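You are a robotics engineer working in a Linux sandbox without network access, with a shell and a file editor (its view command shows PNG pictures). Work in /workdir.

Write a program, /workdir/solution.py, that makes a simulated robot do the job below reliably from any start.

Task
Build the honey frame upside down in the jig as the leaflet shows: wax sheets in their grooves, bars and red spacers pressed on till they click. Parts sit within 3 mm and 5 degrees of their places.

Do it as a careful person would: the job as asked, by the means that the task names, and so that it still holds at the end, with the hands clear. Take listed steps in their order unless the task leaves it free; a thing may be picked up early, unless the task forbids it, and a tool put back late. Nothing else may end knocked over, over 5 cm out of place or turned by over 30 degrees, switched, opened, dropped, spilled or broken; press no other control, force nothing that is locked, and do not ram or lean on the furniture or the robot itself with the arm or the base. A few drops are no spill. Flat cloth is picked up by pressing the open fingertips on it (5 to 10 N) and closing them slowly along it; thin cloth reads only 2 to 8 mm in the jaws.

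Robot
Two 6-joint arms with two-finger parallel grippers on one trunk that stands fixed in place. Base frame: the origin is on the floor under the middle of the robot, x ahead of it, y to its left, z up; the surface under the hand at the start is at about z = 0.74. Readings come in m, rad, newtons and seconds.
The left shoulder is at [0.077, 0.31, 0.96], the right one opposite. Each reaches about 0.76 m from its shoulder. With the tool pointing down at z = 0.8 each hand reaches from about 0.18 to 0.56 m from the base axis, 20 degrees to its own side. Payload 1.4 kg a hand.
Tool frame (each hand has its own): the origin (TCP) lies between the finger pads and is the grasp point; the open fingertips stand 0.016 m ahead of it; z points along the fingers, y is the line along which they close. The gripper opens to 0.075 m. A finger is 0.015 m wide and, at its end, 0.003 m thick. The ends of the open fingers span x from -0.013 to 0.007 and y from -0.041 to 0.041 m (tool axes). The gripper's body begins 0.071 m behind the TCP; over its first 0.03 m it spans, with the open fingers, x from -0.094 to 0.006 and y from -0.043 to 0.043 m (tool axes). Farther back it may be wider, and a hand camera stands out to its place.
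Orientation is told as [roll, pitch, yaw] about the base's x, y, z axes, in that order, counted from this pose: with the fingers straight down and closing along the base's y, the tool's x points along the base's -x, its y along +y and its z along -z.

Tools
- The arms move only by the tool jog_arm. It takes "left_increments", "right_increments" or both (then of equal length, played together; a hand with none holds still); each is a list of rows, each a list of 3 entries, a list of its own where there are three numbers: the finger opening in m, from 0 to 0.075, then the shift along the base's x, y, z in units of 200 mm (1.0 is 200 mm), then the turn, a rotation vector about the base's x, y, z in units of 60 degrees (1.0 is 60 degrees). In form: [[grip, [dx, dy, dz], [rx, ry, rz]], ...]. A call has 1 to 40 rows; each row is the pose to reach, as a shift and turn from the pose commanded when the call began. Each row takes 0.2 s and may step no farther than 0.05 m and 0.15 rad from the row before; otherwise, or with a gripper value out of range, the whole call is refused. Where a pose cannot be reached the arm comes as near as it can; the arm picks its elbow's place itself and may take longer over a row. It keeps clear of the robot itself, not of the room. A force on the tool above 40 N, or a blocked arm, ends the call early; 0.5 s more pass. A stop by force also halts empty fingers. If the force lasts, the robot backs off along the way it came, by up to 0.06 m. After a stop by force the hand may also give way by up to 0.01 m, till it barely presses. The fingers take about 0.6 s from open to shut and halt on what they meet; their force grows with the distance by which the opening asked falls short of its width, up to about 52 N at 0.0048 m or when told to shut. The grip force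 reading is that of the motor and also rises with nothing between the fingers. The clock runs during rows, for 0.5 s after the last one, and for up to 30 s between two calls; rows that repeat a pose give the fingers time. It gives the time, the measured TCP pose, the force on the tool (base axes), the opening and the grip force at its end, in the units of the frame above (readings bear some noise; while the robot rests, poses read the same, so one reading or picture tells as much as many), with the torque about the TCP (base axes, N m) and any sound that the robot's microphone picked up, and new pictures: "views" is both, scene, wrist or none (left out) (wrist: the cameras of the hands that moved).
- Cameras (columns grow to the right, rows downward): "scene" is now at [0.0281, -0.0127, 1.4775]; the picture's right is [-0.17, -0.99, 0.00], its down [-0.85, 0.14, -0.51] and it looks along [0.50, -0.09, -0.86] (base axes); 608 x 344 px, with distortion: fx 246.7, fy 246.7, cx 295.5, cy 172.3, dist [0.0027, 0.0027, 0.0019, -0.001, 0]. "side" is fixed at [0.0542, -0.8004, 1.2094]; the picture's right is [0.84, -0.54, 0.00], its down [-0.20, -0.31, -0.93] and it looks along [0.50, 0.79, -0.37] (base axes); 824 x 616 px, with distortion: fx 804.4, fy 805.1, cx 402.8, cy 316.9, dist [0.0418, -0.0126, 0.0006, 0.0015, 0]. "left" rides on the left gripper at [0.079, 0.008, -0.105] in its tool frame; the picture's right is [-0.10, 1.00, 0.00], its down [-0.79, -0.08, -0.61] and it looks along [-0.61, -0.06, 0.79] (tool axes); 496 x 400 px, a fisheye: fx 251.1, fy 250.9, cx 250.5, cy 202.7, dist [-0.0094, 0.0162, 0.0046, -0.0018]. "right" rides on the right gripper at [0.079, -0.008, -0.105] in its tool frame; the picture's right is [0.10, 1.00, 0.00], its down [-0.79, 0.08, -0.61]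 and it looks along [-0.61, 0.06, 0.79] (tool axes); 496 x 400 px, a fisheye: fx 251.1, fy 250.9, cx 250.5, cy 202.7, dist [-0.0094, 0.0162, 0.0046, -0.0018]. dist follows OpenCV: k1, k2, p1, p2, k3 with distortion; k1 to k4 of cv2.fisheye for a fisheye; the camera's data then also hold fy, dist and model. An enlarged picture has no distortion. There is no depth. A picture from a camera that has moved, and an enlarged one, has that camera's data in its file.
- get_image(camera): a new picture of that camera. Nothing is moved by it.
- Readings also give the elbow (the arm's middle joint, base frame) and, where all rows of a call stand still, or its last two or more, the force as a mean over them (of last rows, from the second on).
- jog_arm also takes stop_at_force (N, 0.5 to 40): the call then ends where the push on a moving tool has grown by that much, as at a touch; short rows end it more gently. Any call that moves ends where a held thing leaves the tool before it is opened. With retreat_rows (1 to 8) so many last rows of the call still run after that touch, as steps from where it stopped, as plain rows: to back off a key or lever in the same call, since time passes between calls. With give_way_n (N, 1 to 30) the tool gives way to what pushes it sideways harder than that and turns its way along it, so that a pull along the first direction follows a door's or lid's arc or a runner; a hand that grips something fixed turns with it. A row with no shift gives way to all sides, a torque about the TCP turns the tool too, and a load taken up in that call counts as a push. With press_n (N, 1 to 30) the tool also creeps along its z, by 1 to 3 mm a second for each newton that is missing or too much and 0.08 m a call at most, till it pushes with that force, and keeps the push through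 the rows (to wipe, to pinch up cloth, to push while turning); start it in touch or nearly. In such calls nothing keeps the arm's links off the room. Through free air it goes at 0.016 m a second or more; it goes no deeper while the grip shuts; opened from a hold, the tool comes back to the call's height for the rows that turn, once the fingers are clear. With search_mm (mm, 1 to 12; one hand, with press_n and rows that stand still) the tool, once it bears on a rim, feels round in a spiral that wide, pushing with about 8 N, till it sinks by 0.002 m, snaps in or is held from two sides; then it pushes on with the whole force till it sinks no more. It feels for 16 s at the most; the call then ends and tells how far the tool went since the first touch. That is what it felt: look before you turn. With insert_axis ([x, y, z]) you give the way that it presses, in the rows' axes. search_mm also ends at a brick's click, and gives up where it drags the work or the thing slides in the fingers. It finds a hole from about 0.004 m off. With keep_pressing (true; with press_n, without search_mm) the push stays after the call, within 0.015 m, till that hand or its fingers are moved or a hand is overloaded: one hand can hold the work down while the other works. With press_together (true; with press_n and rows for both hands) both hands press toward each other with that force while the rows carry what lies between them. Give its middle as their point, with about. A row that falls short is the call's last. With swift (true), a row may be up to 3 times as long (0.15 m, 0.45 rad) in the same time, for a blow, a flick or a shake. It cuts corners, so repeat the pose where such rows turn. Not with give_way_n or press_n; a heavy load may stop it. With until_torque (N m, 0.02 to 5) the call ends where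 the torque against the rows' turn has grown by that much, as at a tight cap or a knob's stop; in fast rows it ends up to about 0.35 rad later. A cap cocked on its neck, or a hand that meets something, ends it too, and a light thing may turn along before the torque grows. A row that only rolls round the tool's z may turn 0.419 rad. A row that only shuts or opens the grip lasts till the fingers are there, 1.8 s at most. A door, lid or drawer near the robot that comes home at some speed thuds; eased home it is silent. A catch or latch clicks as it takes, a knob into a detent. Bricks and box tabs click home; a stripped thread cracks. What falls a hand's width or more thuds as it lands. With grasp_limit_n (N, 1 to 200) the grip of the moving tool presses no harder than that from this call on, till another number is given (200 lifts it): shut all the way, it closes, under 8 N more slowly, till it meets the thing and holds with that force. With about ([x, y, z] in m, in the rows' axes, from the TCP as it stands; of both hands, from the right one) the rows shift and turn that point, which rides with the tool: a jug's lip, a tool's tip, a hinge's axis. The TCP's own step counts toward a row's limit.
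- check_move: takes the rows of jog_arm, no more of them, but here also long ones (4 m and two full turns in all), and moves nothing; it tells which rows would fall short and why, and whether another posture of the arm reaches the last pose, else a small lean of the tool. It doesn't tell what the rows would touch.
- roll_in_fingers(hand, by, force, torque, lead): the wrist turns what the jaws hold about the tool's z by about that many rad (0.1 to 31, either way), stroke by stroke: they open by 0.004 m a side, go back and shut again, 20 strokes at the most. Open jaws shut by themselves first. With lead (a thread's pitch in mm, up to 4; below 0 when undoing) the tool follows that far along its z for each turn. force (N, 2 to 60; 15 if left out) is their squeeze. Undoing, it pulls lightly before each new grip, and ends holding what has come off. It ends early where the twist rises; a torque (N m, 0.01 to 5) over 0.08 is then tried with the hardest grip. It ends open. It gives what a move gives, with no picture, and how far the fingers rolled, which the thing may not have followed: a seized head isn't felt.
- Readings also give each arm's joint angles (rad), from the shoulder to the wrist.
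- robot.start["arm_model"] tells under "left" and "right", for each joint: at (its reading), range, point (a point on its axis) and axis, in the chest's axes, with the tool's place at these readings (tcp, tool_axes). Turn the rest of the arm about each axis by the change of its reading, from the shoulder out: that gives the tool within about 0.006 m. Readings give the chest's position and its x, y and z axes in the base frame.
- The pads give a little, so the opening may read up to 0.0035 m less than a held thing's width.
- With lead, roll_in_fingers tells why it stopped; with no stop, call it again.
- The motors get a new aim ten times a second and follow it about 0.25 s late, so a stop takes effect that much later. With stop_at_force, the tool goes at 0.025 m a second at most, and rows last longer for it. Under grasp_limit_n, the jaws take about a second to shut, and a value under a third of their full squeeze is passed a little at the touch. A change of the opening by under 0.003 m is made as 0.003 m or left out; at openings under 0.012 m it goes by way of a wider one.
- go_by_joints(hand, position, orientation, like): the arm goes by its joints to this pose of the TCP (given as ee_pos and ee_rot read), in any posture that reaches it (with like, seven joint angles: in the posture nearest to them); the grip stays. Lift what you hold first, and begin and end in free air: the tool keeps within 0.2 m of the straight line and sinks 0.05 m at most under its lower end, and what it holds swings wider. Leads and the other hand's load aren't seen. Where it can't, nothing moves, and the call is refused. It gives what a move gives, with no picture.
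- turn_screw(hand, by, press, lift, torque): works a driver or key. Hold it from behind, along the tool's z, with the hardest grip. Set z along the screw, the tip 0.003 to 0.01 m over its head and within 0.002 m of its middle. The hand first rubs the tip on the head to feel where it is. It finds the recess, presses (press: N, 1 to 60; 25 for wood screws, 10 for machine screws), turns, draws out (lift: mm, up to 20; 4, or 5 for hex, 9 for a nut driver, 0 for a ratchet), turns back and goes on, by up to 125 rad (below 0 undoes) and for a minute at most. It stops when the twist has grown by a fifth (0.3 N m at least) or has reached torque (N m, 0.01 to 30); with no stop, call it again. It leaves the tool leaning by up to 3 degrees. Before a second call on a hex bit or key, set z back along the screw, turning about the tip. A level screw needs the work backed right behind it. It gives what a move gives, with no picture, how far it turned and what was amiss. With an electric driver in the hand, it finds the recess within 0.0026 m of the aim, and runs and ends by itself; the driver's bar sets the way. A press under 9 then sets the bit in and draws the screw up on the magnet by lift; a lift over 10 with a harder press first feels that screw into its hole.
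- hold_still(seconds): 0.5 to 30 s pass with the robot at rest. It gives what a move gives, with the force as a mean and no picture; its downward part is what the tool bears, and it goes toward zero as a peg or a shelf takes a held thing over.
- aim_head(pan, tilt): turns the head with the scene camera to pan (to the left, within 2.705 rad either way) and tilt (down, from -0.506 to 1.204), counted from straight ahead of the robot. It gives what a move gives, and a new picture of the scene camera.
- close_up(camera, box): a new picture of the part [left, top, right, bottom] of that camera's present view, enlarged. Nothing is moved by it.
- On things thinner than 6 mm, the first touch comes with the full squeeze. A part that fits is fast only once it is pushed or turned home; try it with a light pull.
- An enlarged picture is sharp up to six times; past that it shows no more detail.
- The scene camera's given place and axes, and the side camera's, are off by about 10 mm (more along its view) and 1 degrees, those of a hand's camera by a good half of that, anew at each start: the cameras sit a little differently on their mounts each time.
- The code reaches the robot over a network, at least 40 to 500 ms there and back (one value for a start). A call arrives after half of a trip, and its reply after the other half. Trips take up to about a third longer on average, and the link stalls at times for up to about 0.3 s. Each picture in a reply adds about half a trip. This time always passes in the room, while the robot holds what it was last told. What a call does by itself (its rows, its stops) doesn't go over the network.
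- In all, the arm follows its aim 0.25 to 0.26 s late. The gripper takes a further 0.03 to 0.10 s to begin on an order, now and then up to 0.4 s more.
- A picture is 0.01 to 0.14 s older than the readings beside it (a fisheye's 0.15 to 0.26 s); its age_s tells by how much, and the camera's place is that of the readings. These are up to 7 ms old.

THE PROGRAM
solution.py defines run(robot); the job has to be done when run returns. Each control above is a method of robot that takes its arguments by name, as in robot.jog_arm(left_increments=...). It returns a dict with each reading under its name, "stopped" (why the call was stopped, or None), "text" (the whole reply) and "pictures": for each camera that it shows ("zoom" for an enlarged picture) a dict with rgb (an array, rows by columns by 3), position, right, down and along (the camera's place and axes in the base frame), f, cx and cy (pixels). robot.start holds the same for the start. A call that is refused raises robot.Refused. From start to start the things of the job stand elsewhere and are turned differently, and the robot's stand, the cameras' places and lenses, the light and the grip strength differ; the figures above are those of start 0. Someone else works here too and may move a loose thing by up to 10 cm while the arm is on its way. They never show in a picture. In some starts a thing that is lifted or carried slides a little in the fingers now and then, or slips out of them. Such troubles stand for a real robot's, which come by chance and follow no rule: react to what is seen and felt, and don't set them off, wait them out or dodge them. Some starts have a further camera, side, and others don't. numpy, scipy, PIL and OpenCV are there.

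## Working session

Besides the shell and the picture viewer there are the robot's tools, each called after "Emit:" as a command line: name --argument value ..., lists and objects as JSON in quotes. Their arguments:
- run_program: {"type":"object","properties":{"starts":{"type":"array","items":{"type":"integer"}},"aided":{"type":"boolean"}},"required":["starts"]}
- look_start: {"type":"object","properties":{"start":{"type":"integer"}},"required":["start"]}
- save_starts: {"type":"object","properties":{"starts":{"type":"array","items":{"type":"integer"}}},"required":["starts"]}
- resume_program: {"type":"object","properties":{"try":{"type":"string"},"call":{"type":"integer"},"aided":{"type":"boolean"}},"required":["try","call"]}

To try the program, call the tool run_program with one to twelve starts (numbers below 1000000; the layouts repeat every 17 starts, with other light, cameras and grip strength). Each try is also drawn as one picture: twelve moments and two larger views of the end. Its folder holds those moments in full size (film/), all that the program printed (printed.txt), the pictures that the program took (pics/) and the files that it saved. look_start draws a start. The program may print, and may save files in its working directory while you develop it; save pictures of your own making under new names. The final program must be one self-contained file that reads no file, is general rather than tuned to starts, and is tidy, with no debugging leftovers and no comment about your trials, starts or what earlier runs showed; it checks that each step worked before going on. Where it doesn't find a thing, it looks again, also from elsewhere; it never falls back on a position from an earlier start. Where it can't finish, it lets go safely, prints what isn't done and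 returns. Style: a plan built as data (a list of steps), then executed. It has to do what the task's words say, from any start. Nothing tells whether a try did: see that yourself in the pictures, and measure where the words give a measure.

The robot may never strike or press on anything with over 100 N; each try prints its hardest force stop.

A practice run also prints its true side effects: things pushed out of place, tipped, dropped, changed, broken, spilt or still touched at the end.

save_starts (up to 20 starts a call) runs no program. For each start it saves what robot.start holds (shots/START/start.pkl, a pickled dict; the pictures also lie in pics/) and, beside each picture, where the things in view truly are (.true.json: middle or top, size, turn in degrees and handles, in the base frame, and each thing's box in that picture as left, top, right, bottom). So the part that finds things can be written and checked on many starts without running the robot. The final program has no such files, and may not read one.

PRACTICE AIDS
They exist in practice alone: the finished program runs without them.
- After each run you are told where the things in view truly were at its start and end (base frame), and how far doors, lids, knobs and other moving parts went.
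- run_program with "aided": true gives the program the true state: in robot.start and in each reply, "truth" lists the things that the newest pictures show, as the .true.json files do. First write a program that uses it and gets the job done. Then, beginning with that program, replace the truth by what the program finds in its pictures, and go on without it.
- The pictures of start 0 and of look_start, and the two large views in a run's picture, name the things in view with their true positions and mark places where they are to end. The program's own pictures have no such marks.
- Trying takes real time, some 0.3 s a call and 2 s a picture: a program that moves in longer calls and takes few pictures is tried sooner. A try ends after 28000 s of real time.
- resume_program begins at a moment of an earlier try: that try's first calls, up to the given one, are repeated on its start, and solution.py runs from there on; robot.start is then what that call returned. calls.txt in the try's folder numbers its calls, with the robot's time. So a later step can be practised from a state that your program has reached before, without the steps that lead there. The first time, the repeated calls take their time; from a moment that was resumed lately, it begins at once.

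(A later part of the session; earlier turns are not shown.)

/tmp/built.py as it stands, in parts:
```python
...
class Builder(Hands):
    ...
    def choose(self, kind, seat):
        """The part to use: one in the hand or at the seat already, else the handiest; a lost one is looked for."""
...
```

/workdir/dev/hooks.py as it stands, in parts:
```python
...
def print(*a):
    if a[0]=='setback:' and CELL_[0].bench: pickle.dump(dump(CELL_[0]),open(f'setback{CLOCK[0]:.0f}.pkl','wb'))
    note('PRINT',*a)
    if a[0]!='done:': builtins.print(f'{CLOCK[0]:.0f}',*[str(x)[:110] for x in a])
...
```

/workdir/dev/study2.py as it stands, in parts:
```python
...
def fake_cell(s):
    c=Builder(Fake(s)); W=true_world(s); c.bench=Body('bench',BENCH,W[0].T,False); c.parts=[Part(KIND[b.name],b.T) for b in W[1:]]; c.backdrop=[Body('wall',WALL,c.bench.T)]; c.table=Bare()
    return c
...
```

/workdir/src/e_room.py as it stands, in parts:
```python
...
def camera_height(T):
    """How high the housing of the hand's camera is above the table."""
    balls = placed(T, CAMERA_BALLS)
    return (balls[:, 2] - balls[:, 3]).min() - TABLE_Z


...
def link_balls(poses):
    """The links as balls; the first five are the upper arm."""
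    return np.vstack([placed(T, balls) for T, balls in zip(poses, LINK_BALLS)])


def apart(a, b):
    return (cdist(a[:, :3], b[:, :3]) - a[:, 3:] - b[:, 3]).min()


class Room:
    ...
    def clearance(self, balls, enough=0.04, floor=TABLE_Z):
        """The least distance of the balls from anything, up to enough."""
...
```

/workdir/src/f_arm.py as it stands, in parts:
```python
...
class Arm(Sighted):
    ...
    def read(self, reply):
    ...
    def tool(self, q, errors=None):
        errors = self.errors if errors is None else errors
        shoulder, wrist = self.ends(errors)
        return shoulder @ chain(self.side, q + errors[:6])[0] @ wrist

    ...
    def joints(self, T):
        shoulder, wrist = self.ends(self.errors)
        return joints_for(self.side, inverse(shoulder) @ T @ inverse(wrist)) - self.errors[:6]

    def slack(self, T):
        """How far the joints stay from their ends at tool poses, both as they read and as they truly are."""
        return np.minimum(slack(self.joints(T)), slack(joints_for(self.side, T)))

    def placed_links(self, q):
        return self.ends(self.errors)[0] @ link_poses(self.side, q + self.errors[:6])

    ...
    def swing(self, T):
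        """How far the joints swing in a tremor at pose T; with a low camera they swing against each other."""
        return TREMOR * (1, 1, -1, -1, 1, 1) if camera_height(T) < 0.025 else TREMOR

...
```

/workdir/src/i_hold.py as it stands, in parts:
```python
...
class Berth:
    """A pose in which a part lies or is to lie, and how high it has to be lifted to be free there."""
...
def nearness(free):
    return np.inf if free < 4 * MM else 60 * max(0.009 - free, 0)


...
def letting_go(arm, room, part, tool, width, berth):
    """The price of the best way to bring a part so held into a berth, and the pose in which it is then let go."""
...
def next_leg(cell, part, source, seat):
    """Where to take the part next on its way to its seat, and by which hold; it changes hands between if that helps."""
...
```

```bash
cd /workdir && cat > dev/study4.py <<'EOF'
import sys
src=open('/workdir/dev/study2.py').read().split("if __name__")[0]; exec(src)
def crowding(arm, room, T, opening, load):
    q = arm.joints(T)
    free = min(arm.clearance(room, q, opening, enough=0.02, grace=8 * MM), apart(load, link_balls(arm.placed_links(q))) - 0.02)
    return nearness(free) + PRICE * max(0.02 - camera_height(T), 0)
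def swingz(arm,T,sw):
    q=arm.joints(T); return abs(camera_height(arm.tool(q+sw))-camera_height(arm.tool(q-sw)))/2*1e3
for s in map(int,sys.argv[1:]):
  for PRICE in (30,60,100):
    c=fake_cell(s); out=[]
    for i,step in enumerate(PLAN):
        seat=c.seat(step); p=c.choose(step.kind,seat); src=Berth(p.T,.01); o=''
        for _ in range(3*(i>=7)):
            B,h=next_leg(c,p,src,seat); T=p.T@h.tool
            room=c.room(h.arm,without=[p],alone=True); room.balls=None
            E=letting_go(h.arm,room,p,h.tool,h.width,B)[1]; E=(B.T if E is None else E)@h.tool
            o+=f' {h.arm.name[0]}{h.cost:.1f} cam{camera_height(T)*1e3:.0f}/{camera_height(E)*1e3:.0f} sl{h.arm.slack(T):.2f}/{h.arm.slack(E):.2f}'+(f' sw{swingz(h.arm,T,TREMOR):.0f}>{swingz(h.arm,T,h.arm.swing(T)):.0f}' if camera_height(T)<.025 else '')
            p.T=B.T; src=B
            if B is seat: break
        if o: out.append(o)
        p.T=seat.T; p.seated=True
    print(s,PRICE,' |'.join(out),flush=True)
EOF
(timeout 500 python3 dev/study4.py 0 1 3 5 6 > /tmp/a.txt 2>&1 & timeout 500 python3 dev/study4.py 7 8 11 14 16 > /tmp/b.txt 2>&1; wait); cat /tmp/a.txt /tmp/b.txt
```

```text
0 30  l0.5 cam146/166 sl0.13/0.41 | l0.2 cam67/67 sl0.07/0.17 r0.3 cam149/169 sl0.42/0.48
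0 60  l0.5 cam146/166 sl0.13/0.41 | l0.2 cam67/67 sl0.07/0.17 r0.3 cam149/169 sl0.42/0.48
0 100  l0.5 cam146/166 sl0.13/0.41 | l0.2 cam67/67 sl0.07/0.17 r0.3 cam149/169 sl0.42/0.48
1 30  l0.8 cam148/168 sl0.25/0.30 | l0.0 cam67/67 sl0.17/0.20 r0.3 cam149/169 sl0.39/0.42
1 60  l0.8 cam148/168 sl0.25/0.30 | l0.0 cam67/67 sl0.17/0.20 r0.3 cam149/169 sl0.39/0.42
1 100  l0.8 cam148/168 sl0.25/0.30 | l0.0 cam67/67 sl0.17/0.20 r0.3 cam149/169 sl0.39/0.42
3 30  l0.8 cam8/29 sl0.14/0.54 sw15>8 | l1.7 cam7/7 sl0.05/0.39 sw18>8 r0.3 cam149/169 sl0.43/0.48
3 60  l0.9 cam146/166 sl0.27/0.21 | l2.4 cam8/8 sl0.05/0.30 sw19>9 r0.3 cam149/169 sl0.43/0.48
3 100  l0.9 cam146/166 sl0.27/0.21 | l3.3 cam8/8 sl0.05/0.30 sw19>9 r0.3 cam149/169 sl0.43/0.48
5 30  l0.5 cam149/169 sl0.30/0.43 | l0.0 cam92/92 sl0.35/0.34 r0.7 cam148/168 sl0.32/0.33
5 60  l0.5 cam149/169 sl0.30/0.43 | l0.0 cam92/92 sl0.35/0.34 r0.7 cam148/168 sl0.32/0.33
5 100  l0.5 cam149/169 sl0.30/0.43 | l0.0 cam92/92 sl0.35/0.34 r0.7 cam148/168 sl0.32/0.33
6 30  l0.8 cam8/29 sl0.85/0.54 sw12>6 | l0.0 cam78/78 sl0.19/0.31 r0.3 cam149/169 sl0.42/0.48
6 60  l0.9 cam148/168 sl0.12/0.02 | l0.0 cam78/78 sl0.19/0.31 r0.3 cam149/169 sl0.42/0.48
6 100  l0.9 cam148/168 sl0.12/0.02 | l0.0 cam78/78 sl0.19/0.31 r0.3 cam149/169 sl0.42/0.48
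7 30  l0.7 cam8/29 sl0.82/0.41 sw11>6 | l0.0 cam92/92 sl0.21/0.68 r0.3 cam149/169 sl0.17/0.50
7 60  l1.1 cam8/29 sl0.82/0.41 sw11>6 | l0.0 cam92/92 sl0.21/0.68 r0.3 cam149/169 sl0.17/0.50
7 100  l0.0 cam98/98 sl0.48/0.29 l0.3 cam149/169 sl0.32/0.49 | l0.0 cam92/92 sl0.21/0.68 r0.3 cam149/169 sl0.17/0.50
8 30  l0.3 cam149/169 sl0.20/0.49 | l0.4 cam21/21 sl0.12/0.26 sw17>9 r0.4 cam148/168 sl0.65/0.47
8 60  l0.3 cam149/169 sl0.20/0.49 | l0.4 cam21/21 sl0.12/0.26 sw17>9 r0.4 cam148/168 sl0.65/0.47
8 100  l0.3 cam149/169 sl0.20/0.49 | l0.4 cam21/21 sl0.12/0.26 sw17>9 r0.4 cam148/168 sl0.65/0.47
11 30  l1.4 cam149/169 sl0.69/0.18 | l0.0 cam44/44 sl0.19/0.46 r0.4 cam148/168 sl0.13/0.36
11 60  l1.4 cam149/169 sl0.69/0.18 | l0.0 cam44/44 sl0.19/0.46 r0.4 cam148/168 sl0.13/0.36
11 100  l1.4 cam149/169 sl0.69/0.18 | l0.0 cam44/44 sl0.19/0.46 r0.4 cam148/168 sl0.13/0.36
14 30  l1.1 cam8/29 sl0.45/0.55 sw7>4 | l0.0 cam98/98 sl0.79/0.17 r0.3 cam149/169 sl0.39/0.42
14 60  l1.5 cam8/29 sl0.45/0.55 sw7>4 | l0.0 cam98/98 sl0.79/0.17 r0.3 cam149/169 sl0.39/0.42
14 100  l1.6 cam146/166 sl0.10/0.07 | l0.0 cam98/98 sl0.79/0.17 r0.3 cam149/169 sl0.39/0.42
16 30  l0.7 cam148/168 sl0.17/0.41 | l0.0 cam67/67 sl0.17/0.21 r0.3 cam149/169 sl0.62/0.48
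16 60  l0.7 cam148/168 sl0.17/0.41 | l0.0 cam67/67 sl0.17/0.21 r0.3 cam149/169 sl0.62/0.48
16 100  l0.7 cam148/168 sl0.17/0.41 | l0.0 cam67/67 sl0.17/0.21 r0.3 cam149/169 sl0.62/0.48
```

Emit:
run_program --starts '[102,105,108,109,110,113,116,118,122,125,126,133]'

```text
start 102: the program ran to its end; ended at 1279 s after 581 calls; force stops 0; side effects: none; picture: runs/037_start102/film.png
truly, at the start (base frame, m): grooved top bar middle [0.647, -0.208, 0.748], turned 87.0 degrees; wax foundation sheet middle [0.451, -0.385, 0.804], turned -90.0 degrees; wax foundation sheet middle [0.509, -0.385, 0.804], turned -90.0 degrees; side bar middle [0.54, 0.355, 0.816], turned -90.0 degrees; side bar middle [0.54, 0.305, 0.816], turned -90.0 degrees; side bar middle [0.54, 0.255, 0.816], turned -90.0 degrees; thin bottom bar middle [0.605, -0.03, 0.755], turned -90.0 degrees; frame spacer middle [0.467, 0.312, 0.747], turned -122.0 degrees; frame spacer middle [0.537, 0.109, 0.747], turned -24.0 degrees
truly, at the end (base frame, m): grooved top bar middle [0.465, -0.03, 0.768], turned 90.0 degrees; wax foundation sheet middle [0.466, 0.056, 0.83], turned 90.0 degrees; wax foundation sheet middle [0.464, -0.116, 0.83], turned 90.0 degrees; side bar middle [0.466, 0.144, 0.83], turned -90.0 degrees; side bar middle [0.465, -0.03, 0.83], turned -90.0 degrees; side bar middle [0.465, -0.203, 0.83], turned -90.0 degrees; thin bottom bar middle [0.465, -0.03, 0.895], turned -90.0 degrees; frame spacer middle [0.466, 0.161, 0.768], turned 89.0 degrees; frame spacer middle [0.465, -0.22, 0.768], turned -90.0 degrees

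start 105: the program crashed; ended at 1005 s after 463 calls; force stops 0; side effects: none; picture: runs/037_start105/film.png
truly, at the start (base frame, m): grooved top bar middle [0.557, -0.016, 0.748], turned -89.0 degrees; wax foundation sheet middle [0.451, -0.385, 0.804], turned -90.0 degrees; wax foundation sheet middle [0.509, -0.385, 0.804], turned -90.0 degrees; side bar middle [0.54, 0.355, 0.816], turned -90.0 degrees; side bar middle [0.54, 0.305, 0.816], turned -90.0 degrees; side bar middle [0.54, 0.255, 0.816], turned -90.0 degrees; thin bottom bar middle [0.606, -0.028, 0.755], turned -90.0 degrees; frame spacer middle [0.708, 0.239, 0.747], turned 55.0 degrees; frame spacer middle [0.524, 0.411, 0.747], turned -75.0 degrees
truly, at the end (base frame, m): grooved top bar middle [0.465, -0.03, 0.768], turned -90.0 degrees; wax foundation sheet middle [0.465, 0.056, 0.83], turned 90.0 degrees; wax foundation sheet middle [0.465, -0.117, 0.83], turned 90.0 degrees; side bar middle [0.465, 0.143, 0.83], turned -90.0 degrees; side bar middle [0.465, -0.03, 0.83], turned -90.0 degrees; side bar middle [0.464, -0.204, 0.83], turned -90.0 degrees; thin bottom bar middle [0.465, -0.03, 0.895], turned -90.0 degrees; frame spacer middle [0.708, 0.239, 0.747], turned 55.0 degrees; frame spacer middle [0.466, 0.16, 0.768], turned -91.0 degrees; beeswax cake middle [0.8, 0.39, 0.756], turned -90.0 degrees
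Traceback (most recent call last):
  File "<string>", line 117, in run
  File "/workdir/src/k_plan.py", line 212, in run
    Builder(robot).execute(PLAN)
    ~~~~~~~~~~~~~~~~~~~~~~^^^^^^
  File "/workdir/src/k_plan.py", line 200, in execute
    self.carry_out(step)
    ~~~~~~~~~~~~~~^^^^^^
  File "/workdir/src/k_plan.py", line 96, in carry_out
    cameras = self.deliver(part, seat)
  File "/workdir/src/k_plan.py", line 62, in deliver
    berth, hold = next_leg(self, part, source, seat)
                  ~~~~~~~~^^^^^^^^^^^^^^^^^^^^^^^^^^
  File "<string>", line 25, in g
  File "<string>", line 106, in <lambda>
AttributeError: 'NoneType' object has no attribute 'T'

start 108: the program ran to its end; ended at 1369 s after 613 calls; force stops 0; side effects: none; picture: runs/037_start108/film.png
truly, at the start (base frame, m): grooved top bar middle [0.682, 0.025, 0.748], turned 91.0 degrees; wax foundation sheet middle [0.451, -0.385, 0.804], turned -90.0 degrees; wax foundation sheet middle [0.509, -0.385, 0.804], turned -90.0 degrees; side bar middle [0.54, 0.355, 0.816], turned -90.0 degrees; side bar middle [0.54, 0.305, 0.816], turned -90.0 degrees; side bar middle [0.54, 0.255, 0.816], turned -90.0 degrees; thin bottom bar middle [0.632, -0.05, 0.745], turned -89.0 degrees; frame spacer middle [0.577, 0.169, 0.747], turned 157.0 degrees; frame spacer middle [0.395, 0.005, 0.747], turned -5.0 degrees
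truly, at the end (base frame, m): grooved top bar middle [0.465, -0.03, 0.768], turned 90.0 degrees; wax foundation sheet middle [0.465, 0.057, 0.83], turned 90.0 degrees; wax foundation sheet middle [0.465, -0.116, 0.83], turned 90.0 degrees; side bar middle [0.465, -0.03, 0.83], turned -90.0 degrees; side bar middle [0.465, -0.203, 0.83], turned -89.0 degrees; side bar middle [0.465, 0.144, 0.83], turned -90.0 degrees; thin bottom bar middle [0.465, -0.03, 0.895], turned -90.0 degrees; frame spacer middle [0.465, -0.22, 0.768], turned -90.0 degrees; frame spacer middle [0.465, 0.161, 0.768], turned -90.0 degrees
222 setback: the side bar is not seen where it should be
998 setback: the spacer cannot be brought there as it is held

start 109: the program ran to its end; ended at 1532 s after 613 calls; force stops 0; side effects: none; picture: runs/037_start109/film.png
truly, at the start (base frame, m): grooved top bar middle [0.672, 0.002, 0.748], turned 92.0 degrees; wax foundation sheet middle [0.451, -0.335, 0.804], turned -90.0 degrees; wax foundation sheet middle [0.509, -0.335, 0.804], turned -90.0 degrees; side bar middle [0.54, 0.405, 0.816], turned -90.0 degrees; side bar middle [0.54, 0.355, 0.816], turned -90.0 degrees; side bar middle [0.54, 0.305, 0.816], turned -90.0 degrees; thin bottom bar middle [0.551, -0.081, 0.745], turned -88.0 degrees; frame spacer middle [0.471, 0.344, 0.747], turned -128.0 degrees; frame spacer middle [0.503, 0.484, 0.747], turned -76.0 degrees
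truly, at the end (base frame, m): grooved top bar middle [0.465, 0.02, 0.768], turned 90.0 degrees; wax foundation sheet middle [0.466, 0.107, 0.83], turned 90.0 degrees; wax foundation sheet middle [0.466, -0.066, 0.83], turned 90.0 degrees; side bar middle [0.465, 0.194, 0.83], turned -90.0 degrees; side bar middle [0.465, 0.02, 0.83], turned -90.0 degrees; side bar middle [0.465, -0.153, 0.83], turned -90.0 degrees; thin bottom bar middle [0.465, 0.02, 0.895], turned -90.0 degrees; frame spacer middle [0.465, 0.211, 0.768], turned 91.0 degrees; frame spacer middle [0.465, -0.17, 0.768], turned -90.0 degrees
1341 setback: the spacer is not seen where it should be

start 110: the program ran to its end; ended at 1067 s after 508 calls; force stops 0; side effects: none; picture: runs/037_start110/film.png
truly, at the start (base frame, m): grooved top bar middle [0.376, -0.073, 0.748], turned -92.0 degrees; wax foundation sheet middle [0.451, -0.335, 0.804], turned -90.0 degrees; wax foundation sheet middle [0.509, -0.335, 0.804], turned -90.0 degrees; side bar middle [0.54, 0.405, 0.816], turned -90.0 degrees; side bar middle [0.54, 0.355, 0.816], turned -90.0 degrees; side bar middle [0.54, 0.305, 0.816], turned -90.0 degrees; thin bottom bar middle [0.566, 0.007, 0.745], turned -97.0 degrees; frame spacer middle [0.693, 0.333, 0.747], turned -156.0 degrees; frame spacer middle [0.405, 0.312, 0.747], turned 56.0 degrees
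truly, at the end (base frame, m): grooved top bar middle [0.465, 0.02, 0.768], turned -90.0 degrees; wax foundation sheet middle [0.464, 0.108, 0.83], turned 90.0 degrees; wax foundation sheet middle [0.466, -0.066, 0.83], turned 90.0 degrees; side bar middle [0.464, 0.194, 0.83], turned -89.0 degrees; side bar middle [0.465, 0.02, 0.83], turned -90.0 degrees; side bar middle [0.466, -0.153, 0.83], turned -89.0 degrees; thin bottom bar middle [0.465, 0.02, 0.895], turned -90.0 degrees; frame spacer middle [0.466, -0.17, 0.768], turned 89.0 degrees; frame spacer middle [0.464, 0.211, 0.768], turned -90.0 degrees

start 113: the program ran to its end; ended at 1198 s after 543 calls; force stops 0; side effects: none; picture: runs/037_start113/film.png
truly, at the start (base frame, m): grooved top bar middle [0.564, -0.143, 0.748], turned -91.0 degrees; wax foundation sheet middle [0.451, -0.485, 0.804], turned -90.0 degrees; wax foundation sheet middle [0.509, -0.485, 0.804], turned -90.0 degrees; side bar middle [0.54, 0.255, 0.816], turned -90.0 degrees; side bar middle [0.54, 0.205, 0.816], turned -90.0 degrees; side bar middle [0.54, 0.155, 0.816], turned -90.0 degrees; thin bottom bar middle [0.605, -0.13, 0.755], turned -90.0 degrees; frame spacer middle [0.372, 0.227, 0.747], turned -88.0 degrees; frame spacer middle [0.619, 0.088, 0.747], turned -113.0 degrees
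truly, at the end (base frame, m): grooved top bar middle [0.465, -0.13, 0.768], turned -90.0 degrees; wax foundation sheet middle [0.465, -0.043, 0.83], turned 90.0 degrees; wax foundation sheet middle [0.465, -0.216, 0.83], turned 90.0 degrees; side bar middle [0.465, 0.043, 0.83], turned -90.0 degrees; side bar middle [0.465, -0.13, 0.83], turned -90.0 degrees; side bar middle [0.465, -0.304, 0.83], turned -90.0 degrees; thin bottom bar middle [0.465, -0.13, 0.895], turned -90.0 degrees; frame spacer middle [0.465, 0.06, 0.768], turned -89.0 degrees; frame spacer middle [0.465, -0.321, 0.768], turned 90.0 degrees

start 116: the program ran to its end; ended at 1241 s after 556 calls; force stops 0; side effects: none; picture: runs/037_start116/film.png
truly, at the start (base frame, m): grooved top bar middle [0.332, -0.112, 0.748], turned 66.0 degrees; wax foundation sheet middle [0.451, -0.435, 0.804], turned -90.0 degrees; wax foundation sheet middle [0.51, -0.435, 0.804], turned -90.0 degrees; side bar middle [0.54, 0.305, 0.816], turned -90.0 degrees; side bar middle [0.54, 0.255, 0.816], turned -90.0 degrees; side bar middle [0.54, 0.205, 0.816], turned -90.0 degrees; thin bottom bar middle [0.547, -0.061, 0.745], turned -97.0 degrees; frame spacer middle [0.413, 0.204, 0.747], turned 144.0 degrees; frame spacer middle [0.392, 0.319, 0.747], turned -160.0 degrees
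truly, at the end (base frame, m): grooved top bar middle [0.465, -0.079, 0.768], turned 90.0 degrees; wax foundation sheet middle [0.465, 0.007, 0.83], turned 90.0 degrees; wax foundation sheet middle [0.464, -0.166, 0.83], turned 90.0 degrees; side bar middle [0.465, 0.094, 0.83], turned -90.0 degrees; side bar middle [0.465, -0.079, 0.83], turned -90.0 degrees; side bar middle [0.465, -0.253, 0.83], turned -90.0 degrees; thin bottom bar middle [0.465, -0.079, 0.895], turned -90.0 degrees; frame spacer middle [0.465, 0.111, 0.768], turned -89.0 degrees; frame spacer middle [0.465, -0.27, 0.768], turned -91.0 degrees

start 118: the program ran to its end; ended at 1226 s after 524 calls; force stops 0; side effects: none; picture: runs/037_start118/film.png
truly, at the start (base frame, m): grooved top bar middle [0.561, -0.062, 0.748], turned -89.0 degrees; wax foundation sheet middle [0.451, -0.385, 0.804], turned -90.0 degrees; wax foundation sheet middle [0.509, -0.385, 0.804], turned -90.0 degrees; side bar middle [0.54, 0.355, 0.816], turned -90.0 degrees; side bar middle [0.54, 0.305, 0.816], turned -90.0 degrees; side bar middle [0.54, 0.255, 0.816], turned -90.0 degrees; thin bottom bar middle [0.63, -0.016, 0.745], turned -90.0 degrees; frame spacer middle [0.608, 0.282, 0.747], turned -35.0 degrees; frame spacer middle [0.341, 0.076, 0.747], turned 111.0 degrees
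truly, at the end (base frame, m): grooved top bar middle [0.465, -0.03, 0.768], turned -90.0 degrees; wax foundation sheet middle [0.465, 0.057, 0.83], turned 90.0 degrees; wax foundation sheet middle [0.466, -0.116, 0.83], turned 90.0 degrees; side bar middle [0.465, 0.144, 0.83], turned -89.0 degrees; side bar middle [0.465, -0.03, 0.83], turned -90.0 degrees; side bar middle [0.466, -0.203, 0.83], turned -90.0 degrees; thin bottom bar middle [0.465, -0.03, 0.895], turned -90.0 degrees; frame spacer middle [0.466, -0.22, 0.768], turned -90.0 degrees; frame spacer middle [0.465, 0.161, 0.768], turned -90.0 degrees

start 122: the program ran to its end; ended at 1255 s after 562 calls; force stops 0; side effects: none; picture: runs/037_start122/film.png
truly, at the start (base frame, m): grooved top bar middle [0.557, -0.016, 0.748], turned -89.0 degrees; wax foundation sheet middle [0.451, -0.385, 0.804], turned -90.0 degrees; wax foundation sheet middle [0.509, -0.385, 0.804], turned -90.0 degrees; side bar middle [0.54, 0.355, 0.816], turned -90.0 degrees; side bar middle [0.54, 0.305, 0.816], turned -90.0 degrees; side bar middle [0.54, 0.255, 0.816], turned -90.0 degrees; thin bottom bar middle [0.606, -0.028, 0.755], turned -90.0 degrees; frame spacer middle [0.708, 0.239, 0.747], turned 55.0 degrees; frame spacer middle [0.524, 0.411, 0.747], turned -75.0 degrees
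truly, at the end (base frame, m): grooved top bar middle [0.465, -0.029, 0.768], turned -90.0 degrees; wax foundation sheet middle [0.465, 0.057, 0.83], turned 90.0 degrees; wax foundation sheet middle [0.465, -0.116, 0.83], turned 90.0 degrees; side bar middle [0.465, 0.144, 0.83], turned -90.0 degrees; side bar middle [0.465, -0.029, 0.83], turned -90.0 degrees; side bar middle [0.466, -0.203, 0.83], turned -89.0 degrees; thin bottom bar middle [0.465, -0.029, 0.895], turned -90.0 degrees; frame spacer middle [0.466, -0.22, 0.768], turned 90.0 degrees; frame spacer middle [0.464, 0.161, 0.768], turned -90.0 degrees
847 setback: the spacer cannot be brought there as it is held
1054 setback: the spacer cannot be brought there as it is held

start 125: the program ran to its end; ended at 1191 s after 529 calls; force stops 0; side effects: none; picture: runs/037_start125/film.png
truly, at the start (base frame, m): grooved top bar middle [0.682, 0.025, 0.748], turned 91.0 degrees; wax foundation sheet middle [0.451, -0.385, 0.804], turned -90.0 degrees; wax foundation sheet middle [0.509, -0.385, 0.804], turned -90.0 degrees; side bar middle [0.54, 0.355, 0.816], turned -90.0 degrees; side bar middle [0.54, 0.305, 0.816], turned -90.0 degrees; side bar middle [0.54, 0.255, 0.816], turned -90.0 degrees; thin bottom bar middle [0.632, -0.05, 0.745], turned -89.0 degrees; frame spacer middle [0.577, 0.169, 0.747], turned 157.0 degrees; frame spacer middle [0.395, 0.005, 0.747], turned -5.0 degrees
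truly, at the end (base frame, m): grooved top bar middle [0.465, -0.03, 0.768], turned 90.0 degrees; wax foundation sheet middle [0.465, 0.056, 0.83], turned 90.0 degrees; wax foundation sheet middle [0.465, -0.117, 0.83], turned 90.0 degrees; side bar middle [0.465, 0.143, 0.83], turned -90.0 degrees; side bar middle [0.465, -0.03, 0.83], turned -90.0 degrees; side bar middle [0.465, -0.204, 0.83], turned -90.0 degrees; thin bottom bar middle [0.465, -0.03, 0.895], turned -90.0 degrees; frame spacer middle [0.465, -0.221, 0.768], turned -90.0 degrees; frame spacer middle [0.466, 0.16, 0.768], turned -90.0 degrees

start 126: the program ran to its end; ended at 1171 s after 560 calls; force stops 0; side effects: none; picture: runs/037_start126/film.png
truly, at the start (base frame, m): grooved top bar middle [0.672, 0.002, 0.748], turned 92.0 degrees; wax foundation sheet middle [0.451, -0.335, 0.804], turned -90.0 degrees; wax foundation sheet middle [0.509, -0.335, 0.804], turned -90.0 degrees; side bar middle [0.54, 0.405, 0.816], turned -90.0 degrees; side bar middle [0.54, 0.355, 0.816], turned -90.0 degrees; side bar middle [0.54, 0.305, 0.816], turned -90.0 degrees; thin bottom bar middle [0.551, -0.081, 0.745], turned -88.0 degrees; frame spacer middle [0.471, 0.344, 0.747], turned -128.0 degrees; frame spacer middle [0.502, 0.484, 0.747], turned -76.0 degrees
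truly, at the end (base frame, m): grooved top bar middle [0.465, 0.02, 0.768], turned 90.0 degrees; wax foundation sheet middle [0.466, 0.106, 0.83], turned 90.0 degrees; wax foundation sheet middle [0.464, -0.067, 0.83], turned 90.0 degrees; side bar middle [0.465, 0.194, 0.83], turned -90.0 degrees; side bar middle [0.465, 0.02, 0.83], turned -90.0 degrees; side bar middle [0.465, -0.153, 0.83], turned -89.0 degrees; thin bottom bar middle [0.465, 0.02, 0.895], turned -90.0 degrees; frame spacer middle [0.465, -0.17, 0.768], turned 91.0 degrees; frame spacer middle [0.465, 0.211, 0.768], turned 90.0 degrees
868 setback: the left arm was stopped: stopped in row 4 (left hand): the held thing left the tool; the commanded pose is no

start 133: the program ran to its end; ended at 1586 s after 702 calls; force stops 0; side effects: none; picture: runs/037_start133/film.png
truly, at the start (base frame, m): grooved top bar middle [0.332, -0.112, 0.748], turned 66.0 degrees; wax foundation sheet middle [0.451, -0.435, 0.804], turned -90.0 degrees; wax foundation sheet middle [0.509, -0.435, 0.804], turned -90.0 degrees; side bar middle [0.54, 0.305, 0.816], turned -90.0 degrees; side bar middle [0.54, 0.255, 0.816], turned -90.0 degrees; side bar middle [0.54, 0.205, 0.816], turned -90.0 degrees; thin bottom bar middle [0.547, -0.061, 0.745], turned -97.0 degrees; frame spacer middle [0.413, 0.204, 0.747], turned 144.0 degrees; frame spacer middle [0.392, 0.319, 0.747], turned -160.0 degrees
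truly, at the end (base frame, m): grooved top bar middle [0.465, -0.08, 0.768], turned 90.0 degrees; wax foundation sheet middle [0.465, 0.006, 0.83], turned 90.0 degrees; wax foundation sheet middle [0.465, -0.167, 0.83], turned 90.0 degrees; side bar middle [0.465, 0.094, 0.83], turned -91.0 degrees; side bar middle [0.465, -0.08, 0.83], turned -90.0 degrees; side bar middle [0.465, -0.253, 0.83], turned -90.0 degrees; thin bottom bar middle [0.465, -0.08, 0.895], turned -90.0 degrees; frame spacer middle [0.465, 0.111, 0.768], turned -90.0 degrees; frame spacer middle [0.465, -0.27, 0.768], turned -90.0 degrees
356 setback: the side bar has not clicked
1118 setback: the hand does not get to the spacer
```

```bash
cd /workdir; cat tools/L.sh tools/sum.sh; ls runs/037_start105 | head; tools/L.sh 037 105 780 1010 200 | grep -v '>>' | cut -c1-200 | tail -60
```

```text
#!/bin/bash
# L.sh run start t0 t1
awk -v a=$3 -v b=$4 '$1+0>=a && $1+0<=b' /workdir/runs/$1_start$2/log.txt | sed -E 's/\[-0\. -0\. -0\.\]//; s/ +/ /g; s/-0\. /0 /g; s/\. / /g; s/\.\]/]/g' | cut -c1-${5:-190}
#!/bin/bash
# sum.sh RUN : one line per start
for d in /workdir/runs/$1_start*; do s=${d##*start}; echo "$s L$((s%17)) snaps $(grep -o 'heard:.*' $d/log.txt | grep -o 'snap' | wc -l) pops $(grep -o 'heard:.*' $d/log.txt | grep -o 'pop' | wc -l) thud $(grep -c thud $d/log.txt) done $(grep -c 'PRINT done' $d/log.txt) setb $(grep -c 'PRINT setback' $d/log.txt) via $(grep -c '##### .* via' $d/log.txt) repress $(grep -c '### press' $d/log.txt) noroute $(grep -c 'route.*None' $d/log.txt) leant $(grep -c 'leant' $d/log.txt) purch $(grep 'lift done' $d/log.txt | grep -o 'purchase [-0-9.]*' | cut -d' ' -f2 | cut -d. -f1 | tr '\n' ' ') $(tail -1 $d/log.txt | sed 's/ \+/ /g')"; done
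calls.txt
film
film.png
log.txt
pics
printed.txt
solution.py
v001.jpg
v002.jpg
v002.pkl
 878.8 v051 l:0.91/27 d1.4 s:0.86/44 d0.2 | spacer 0.73 0.78/65 [59.4 441.3 0 0 0 15.1] mv1.6 f3 t0.1
 881.8 slide l [0.1 -0.2 0.1 0 -0.1 -0.3] miss0.2 w59.3 F[-7 -4.3 2.1]
 881.8 v052 l:0.84/28 d0.8 s:0.85/44 d0.1 | spacer 0.72 0.79/67 [59.4 441.1 0 0 0 14.8] mv0.2 f3 t0.1
 884.7 slide l [-1.7 -1.7 0 -0.2 0.3 -0.2] miss2.4 w59.3 F[-3.2 -2.4 1.9]
 888.4 steady l [0.2 0.1 -0.8 0.2 0.1 0 ] miss0.3 w59.3 F[0.3 0.2 -0.2] sag [1 -1 1 0 -2 -1] 4s
 891.0 jaws l 0 w36.2 F[0.5 0.6 0 ] 33.9
 891.0 == grasp done 
 893.5 slide l [-1.1 0.3 0.4 -0.1 0 0 ] miss1.1 w36.2 F[-1.5 -0.9 -0.9]
 893.5 v053 l:0.83/33 d1.0 s:0.86/42 d0.2 | spacer 0.89 0.95/61 [60.3 437.1 21.7 4.1 1.2 25.4] mv4.9 f3 t0.1
 893.5 == lift done purchase 7.2 
 893.5 off l goal [0 47 16] 2 30
 893.5 off l start [0 -29 41] 5 32
 898.1 slide l [-1.6 -1.5 0.5 -0.2 0.4 0.1] miss2.3 w36.2 F[3.2 3 -1.4]
 902.3 travel l 2 [0.11 0.74 0.07 -0.76 -0.55 1.47] [3 1 6 -3 5 -2] w36.2 F[4.7 1 -1.9]
 912.6 travel r 2 [1.06 0.61 0.48 -2 -0.57 -1.21] [0 1 2 0 0 1] w23.2 F[-0.6 -0.2 0.9]
 912.6 v054 r:0.90/153 d3.3 l:0.78/107 d1.0 s:0.86/193 d0.6 | spacer 0.82 0.86/104 [-1.5 240.7 62.2 0.4 -0.1 0.1] mv1.6 f5 t0.5
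 917.3 slide l [-1.5 -1.4 -1.3 -0.2 0.5 0.1] miss2.2 w36.2 F[0.5 -0.1 0.7]
 917.3 v055 r:0.81/202 d1.5 l:0.72/115 d0.8 s:0.82/185 d0.7 | spacer 0.65 0.77/76 [-0.9 190.1 44.3 1.7 0.6 -0.1] mv1.4 f5 t0.6
 926.1 steady l [-0.3 0 -0.3 0 0 0.1] miss0.4 w36.2 F[0.2 -0.5 0.2] sag [1 -1 -3 0 -1 -1] 9s
 926.1 v056 r:0.74/189 d0.6 l:0.76/93 d0.8 s:0.79/174 d2.4 | spacer 0.68 0.75/65 [-0.9 189.4 35.1 -0.3 0 0.4] mv1.1 f5 t0.6
 931.2 steady l [-0.5 0.2 0.2 0 0.1 0.1] miss0.6 w36.2 F[0.1 0 -0.8] sag [1 0 -4 0 -1 -2] 5s
 933.5 part [-0.6 190 28.6 -0.1 -0.1 -0.2] w36.2 F[-2.1 0.3 0.2]
 935.8 part [0.2 190.5 22 -0.1 -0.1 0 ] w36.2 F[-0.5 -0.5 0.6]
 937.8 part [0.5 190.1 22 -0.1 -0.2 -0.1] w36.2 F[0.5 0.7 -0.5]
 937.8 == put done purchase 7.1 
 946.7 travel r 2 [-0.32 -0.25 0.34 -0.34 0 0 ] [0 -9 5 -4 -3 2] w23.2 F[1.1 0.8 -2 ]
 947.6 aim_here r [1 0 1 -1 -2 -1]
 949.7 slide l [0 2.3 -1.8 0.5 0.2 0.5] miss2.7 w36.2 F[2.7 -0.2 5.9] push 7
 952.0 slide l [-0.9 1.3 -3.1 0.7 0.5 0.3] miss2.1 w36.2 F[-0.4 -0.5 10.8] push 13
 954.3 slide l [-1.1 1.6 -3.9 0.9 0.6 0.3] miss2.6 w36.2 F[0.1 0 15.3] push 17
 956.6 slide l [-0.7 3.4 -4.7 1 0.7 0.7] miss4.3 w36.2 F[2.4 -1.1 17.4] push 21
 959.1 slide l [-3.4 2.3 -6.7 1.3 1.5 0.6] miss5.3 w36.2 F[2.4 0.3 22.1] push 26
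 962.2 slide l [-2.9 2.6 -6.5 1.2 1.5 0.6] miss5.1 w36.2 F[0.2 -0.7 23.6] push 26
 966.5 == press done clicks 4 
 966.5 v057 l:0.70/104 d1.2 s:0.75/218 d0.5 | spacer 0.68 0.75/48 [0.7 190.3 21.7 0.4 0 0.1] mv1.1 f4 t0.4
 968.9 jaws l 50 w50.3 F[-0.2 -0.2 0.9] 0.0
 971.8 slide l [0.3 -0.1 1.7 0 -0.1 -0.3] miss0.6 w50.3 F[-1.8 -0.8 -0.7]
 971.8 == let_go done 
 971.8 v058 l:0.64/144 d1.9 s:0.76/242 d0.5 | spacer 0.69 0.81/69 [0.2 190.2 21.8 1.6 0.3 -0.7] mv1.4 f4 t0.4
 971.8 ### press spacer [0 0 14.8] poke l0.65@[1,3,22] w0 t15 k10
 971.8 off l goal [28 0 9] 3 31
 971.8 off l start [0 5 19] 18 32
 975.8 slide l [0.7 0.3 1.4 -0.1 -0.3 -0.3] miss0.8 w0.0 F[3.2 0 -1.4]
 980.2 travel l 2 [-0.11 0.96 -0.49 -0.46 -0.31 0.84] [1 -5 3 -4 -1 3] w0.0 F[-7.6 0.8 -0.4]
 980.2 v059 l:0.63/220 d1.6 s:0.76/286 d0.9 | spacer 0.66 0.76/51 [0.4 190.7 22.2 3.2 -0.4 -0.1] mv0.7 f4 t0.4
 983.6 slide l [-1 -1 -2.4 0 0.1 -0.4] miss1.6 w0.0 F[5.4 -0.7 -1.3]
 983.6 v060 l:0.69/209 d0.8 s:0.76/239 d0.2 | spacer 0.76 0.80/69 [0.7 190.5 21.9 1.9 -0.9 -0.3] mv0.5 f4 t0.4
 986.5 slide l [0.8 1.5 0.7 0.3 -0.2 -0.2] miss1.7 w0.0 F[0.5 0.7 1.7]
 990.1 steady l [0.1 0.4 -1.7 0.1 0.1 0 ] miss0.6 w0.0 F[2.2 -0.5 0.2] sag [0 -3 -1 0 -2 -1] 4s
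 992.0 slide l [3.4 1 -0.4 0.1 -0.8 0 ] miss3.6 w0.0 F[3.9 0.9 1.7]
 993.7 slide l [0.1 0.7 -1.4 0.2 0 0 ] miss0.8 w0.0 F[3 -0.2 6.3] push 7
 995.6 slide l [-0.6 1.2 -2.9 0.4 0.1 0 ] miss1.6 w0.0 F[0.9 0.2 9.5] push 13
 997.7 slide l [-0.6 1.6 -3.5 0.4 0.1 0 ] miss2.0 w0.0 F[1.3 -0.6 13.4] push 17
 999.8 slide l [-1.1 1.2 -4.7 0.4 0.3 0.1] miss2.2 w0.0 F[-0.9 0.4 17.5] push 21
1002.7 slide l [-0.7 -1.1 3.3 -0.7 0.1 0.2] miss1.6 w0.0 F[1.8 0.5 1.4]
1002.7 == press done clicks 5 
1005.2 slide l [0.1 0.1 0.9 -0.2 -0.1 -0.3] miss0.3 w0.0 F[3.1 0 -1.3]
1005.2 PRINT done: press on the left spacer
1005.2 Traceback (most recent call last):
1005.2 END cpu 171
```

```bash
cd /workdir && tools/L.sh 037 122 770 1260 170 | grep -E '####|==|PRINT|steady|find' | cut -c1-170; echo; tools/L.sh 037 108 930 1370 170 | grep -E '####|==|PRINT|find' | cut -c1-170
```

```text
 778.3 steady r [0.7 -0.2 -2.4 -0.1 0.3 0 ] miss1.0 w9.2 F[-1 -0.1 -1.3] sag [0 -8 8 -6 1 1] 9s
 788.9 == put done purchase 4.4 
 805.9 == press done clicks 4 
 810.1 == let_go done 
 810.1 PRINT done: press on the bottom bar
 810.1 ##### spacer SEAT [0 190.3 20.4 0 0 0 ] l1.01@[0,0,12] w37 t25 k0 t1.3
 843.0 steady l [0 0.5 -0.8 0 -0.1 -0.1] miss0.6 w59.4 F[-0.4 0.4 0.5] sag [0 -2 -5 2 0 1] 11s
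 845.0 == grasp done 
 847.4 == lift done purchase 6.5 
 847.4 PRINT setback: the spacer cannot be brought there as it is held
 850.1 ##### spacer via [-90 0 0 0 0 120] l0.00@[-1,1,11] w40 t24 k0 t10.0
 894.2 steady l [-0.3 0.9 -2.7 0.2 0.2 0.1] miss1.3 w40.5 F[-0.2 -0.6 -0.8] sag [-1 -5 -2 1 1 -0] 4s
 900.5 == put done purchase 6.5 
 904.7 == let_go done 
 904.7 ##### spacer SEAT [0 190.3 20.4 0 0 0 ] l0.47@[0,0,12] w37 t30 k0 t0.6
 914.8 steady l [0.4 -0.2 -1.8 0.2 0 0.1] miss0.7 w59.4 F[1.9 -6.5 -1.3] sag [0 -8 3 -1 0 -1] 4s
 920.3 steady l [-0.9 0.3 -0.4 0.1 0.1 0 ] miss1.0 w59.4 F[0.9 -3.6 -1.5] sag [0 -8 2 -1 0 -2] 4s
 922.3 == grasp done 
 924.7 == lift done purchase 5.5 
 963.9 steady l [0.7 0.1 2.2 0.1 -0.4 -0.2] miss1.1 w36.3 F[-2 0.3 0.7] sag [0 -1 1 -1 -1 1] 4s
 968.5 steady l [0.7 -0.3 -2.1 0 0.3 0.2] miss0.9 w36.3 F[2.1 0.5 -0.6] sag [1 -6 5 -2 -1 -2] 5s
 974.8 == put done purchase 5.2 
 995.4 == press done clicks 5 
 999.5 == let_go done 
 999.5 PRINT done: press on the left spacer
 999.5 ##### spacer via [-90 -120 0 0 0 0] l3.45@[0,0,13] w37 t50 k0 t77.3
1044.3 steady l [-0.8 -0.1 -2.3 0 0.3 -0.1] miss1.1 w59.4 F[-6.1 2.3 0 ] sag [0 -6 3 -2 0 -1] 4s
1050.1 steady l [-0.3 0.1 -0.7 0.3 0.2 0 ] miss0.4 w59.4 F[-2.6 0.8 -0.2] sag [1 -8 7 -5 -1 1] 4s
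1051.9 == grasp done 
1054.2 == lift done purchase 5.3 
1054.2 PRINT setback: the spacer cannot be brought there as it is held
1056.9 ##### spacer via [-90 -240 0 0 0 30] l1.52@[0,0,10] w40 t50 k0 t53.9
1104.4 steady l [-1 2.2 -4.3 0.4 0.2 0 ] miss2.9 w40.1 F[-1.3 1.1 -0.3] sag [0 -6 -1 -1 -1 1] 4s
1109.2 == put done purchase 5.1 
1113.4 == let_go done 
1113.4 ##### spacer SEAT [0 -190.3 20.4 0 0 0 ] r0.31@[0,0,12] w37 t35 k0 t0.7
1141.2 steady r [-0.9 0.7 -0.4 0 0.2 0.2] miss1.2 w59.2 F[-0.5 0.7 0.3] sag [-2 0 -1 -1 -1 0] 4s
1150.5 steady r [1.1 0.2 0.2 0.1 -0.1 -0.1] miss1.2 w59.2 F[1 0.6 -0.5] sag [0 -1 -1 -2 1 -0] 7s
1152.8 == grasp done 
1155.1 == lift done purchase 5.3 
1195.2 steady r [-1 0.2 -0.6 -0.1 0.2 0.3] miss1.2 w36.3 F[0.4 0.5 -0.7] sag [-1 -2 0 -4 2 -2] 6s
1204.0 steady r [-0.5 0.6 -0.4 0.1 0.3 -0.1] miss0.9 w36.3 F[-0.2 0.7 0.6] sag [-1 -4 1 -2 2 1] 9s
1210.6 == put done purchase 6.0 
1234.1 == press done clicks 6 
1238.3 == let_go done 
1238.3 PRINT done: press on the right spacer
1249.5 find wax sheet scene v073 False False | t0
1249.5 find wax sheet scene v075 False False | t0

 945.7 == press done clicks 4 
 949.9 == let_go done 
 949.9 PRINT done: press on the bottom bar
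 949.9 ##### spacer SEAT [0 190.3 20.4 0 0 0 ] l1.34@[0,0,12] w37 t30 k0 t7.0
 995.3 == grasp done 
 997.8 == lift done purchase 6.9 
 997.8 PRINT setback: the spacer cannot be brought there as it is held
1001.3 ##### spacer via [-90 0 0 0 0 120] l0.14@[0,-1,15] w40 t30 k0 t38.9
1051.6 == put done purchase 7.1 
1055.8 == let_go done 
1055.8 ##### spacer SEAT [0 190.3 20.4 0 0 0 ] l0.78@[0,0,12] w37 t30 k0 t1.1
1076.0 == grasp done 
1078.5 == lift done purchase 6.5 
1135.1 == put done purchase 6.5 
1157.3 == press done clicks 5 
1161.3 == let_go done 
1161.3 PRINT done: press on the left spacer
1161.3 ##### spacer via [-90 -60 0 0 0 30] l0.02@[0,0,12] w37 t25 k0 t6.8
1189.7 == grasp done 
1192.3 == lift done purchase 5.1 
1219.8 == put done purchase 5.2 
1224.2 == let_go done 
1224.2 ##### spacer SEAT [0 -190.3 20.4 0 0 0 ] r0.31@[0,0,12] w37 t35 k0 t0.5
1258.2 == grasp done 
1260.7 == lift done purchase 4.7 
1315.6 == put done purchase 5.1 
1345.4 == press done clicks 6 
1349.6 == let_go done 
1349.6 PRINT done: press on the right spacer
1361.7 find wax sheet scene v091 False False | t0
1361.7 find wax sheet scene v093 False False | 0.33/2@[0,-87,90]u1 t0
```

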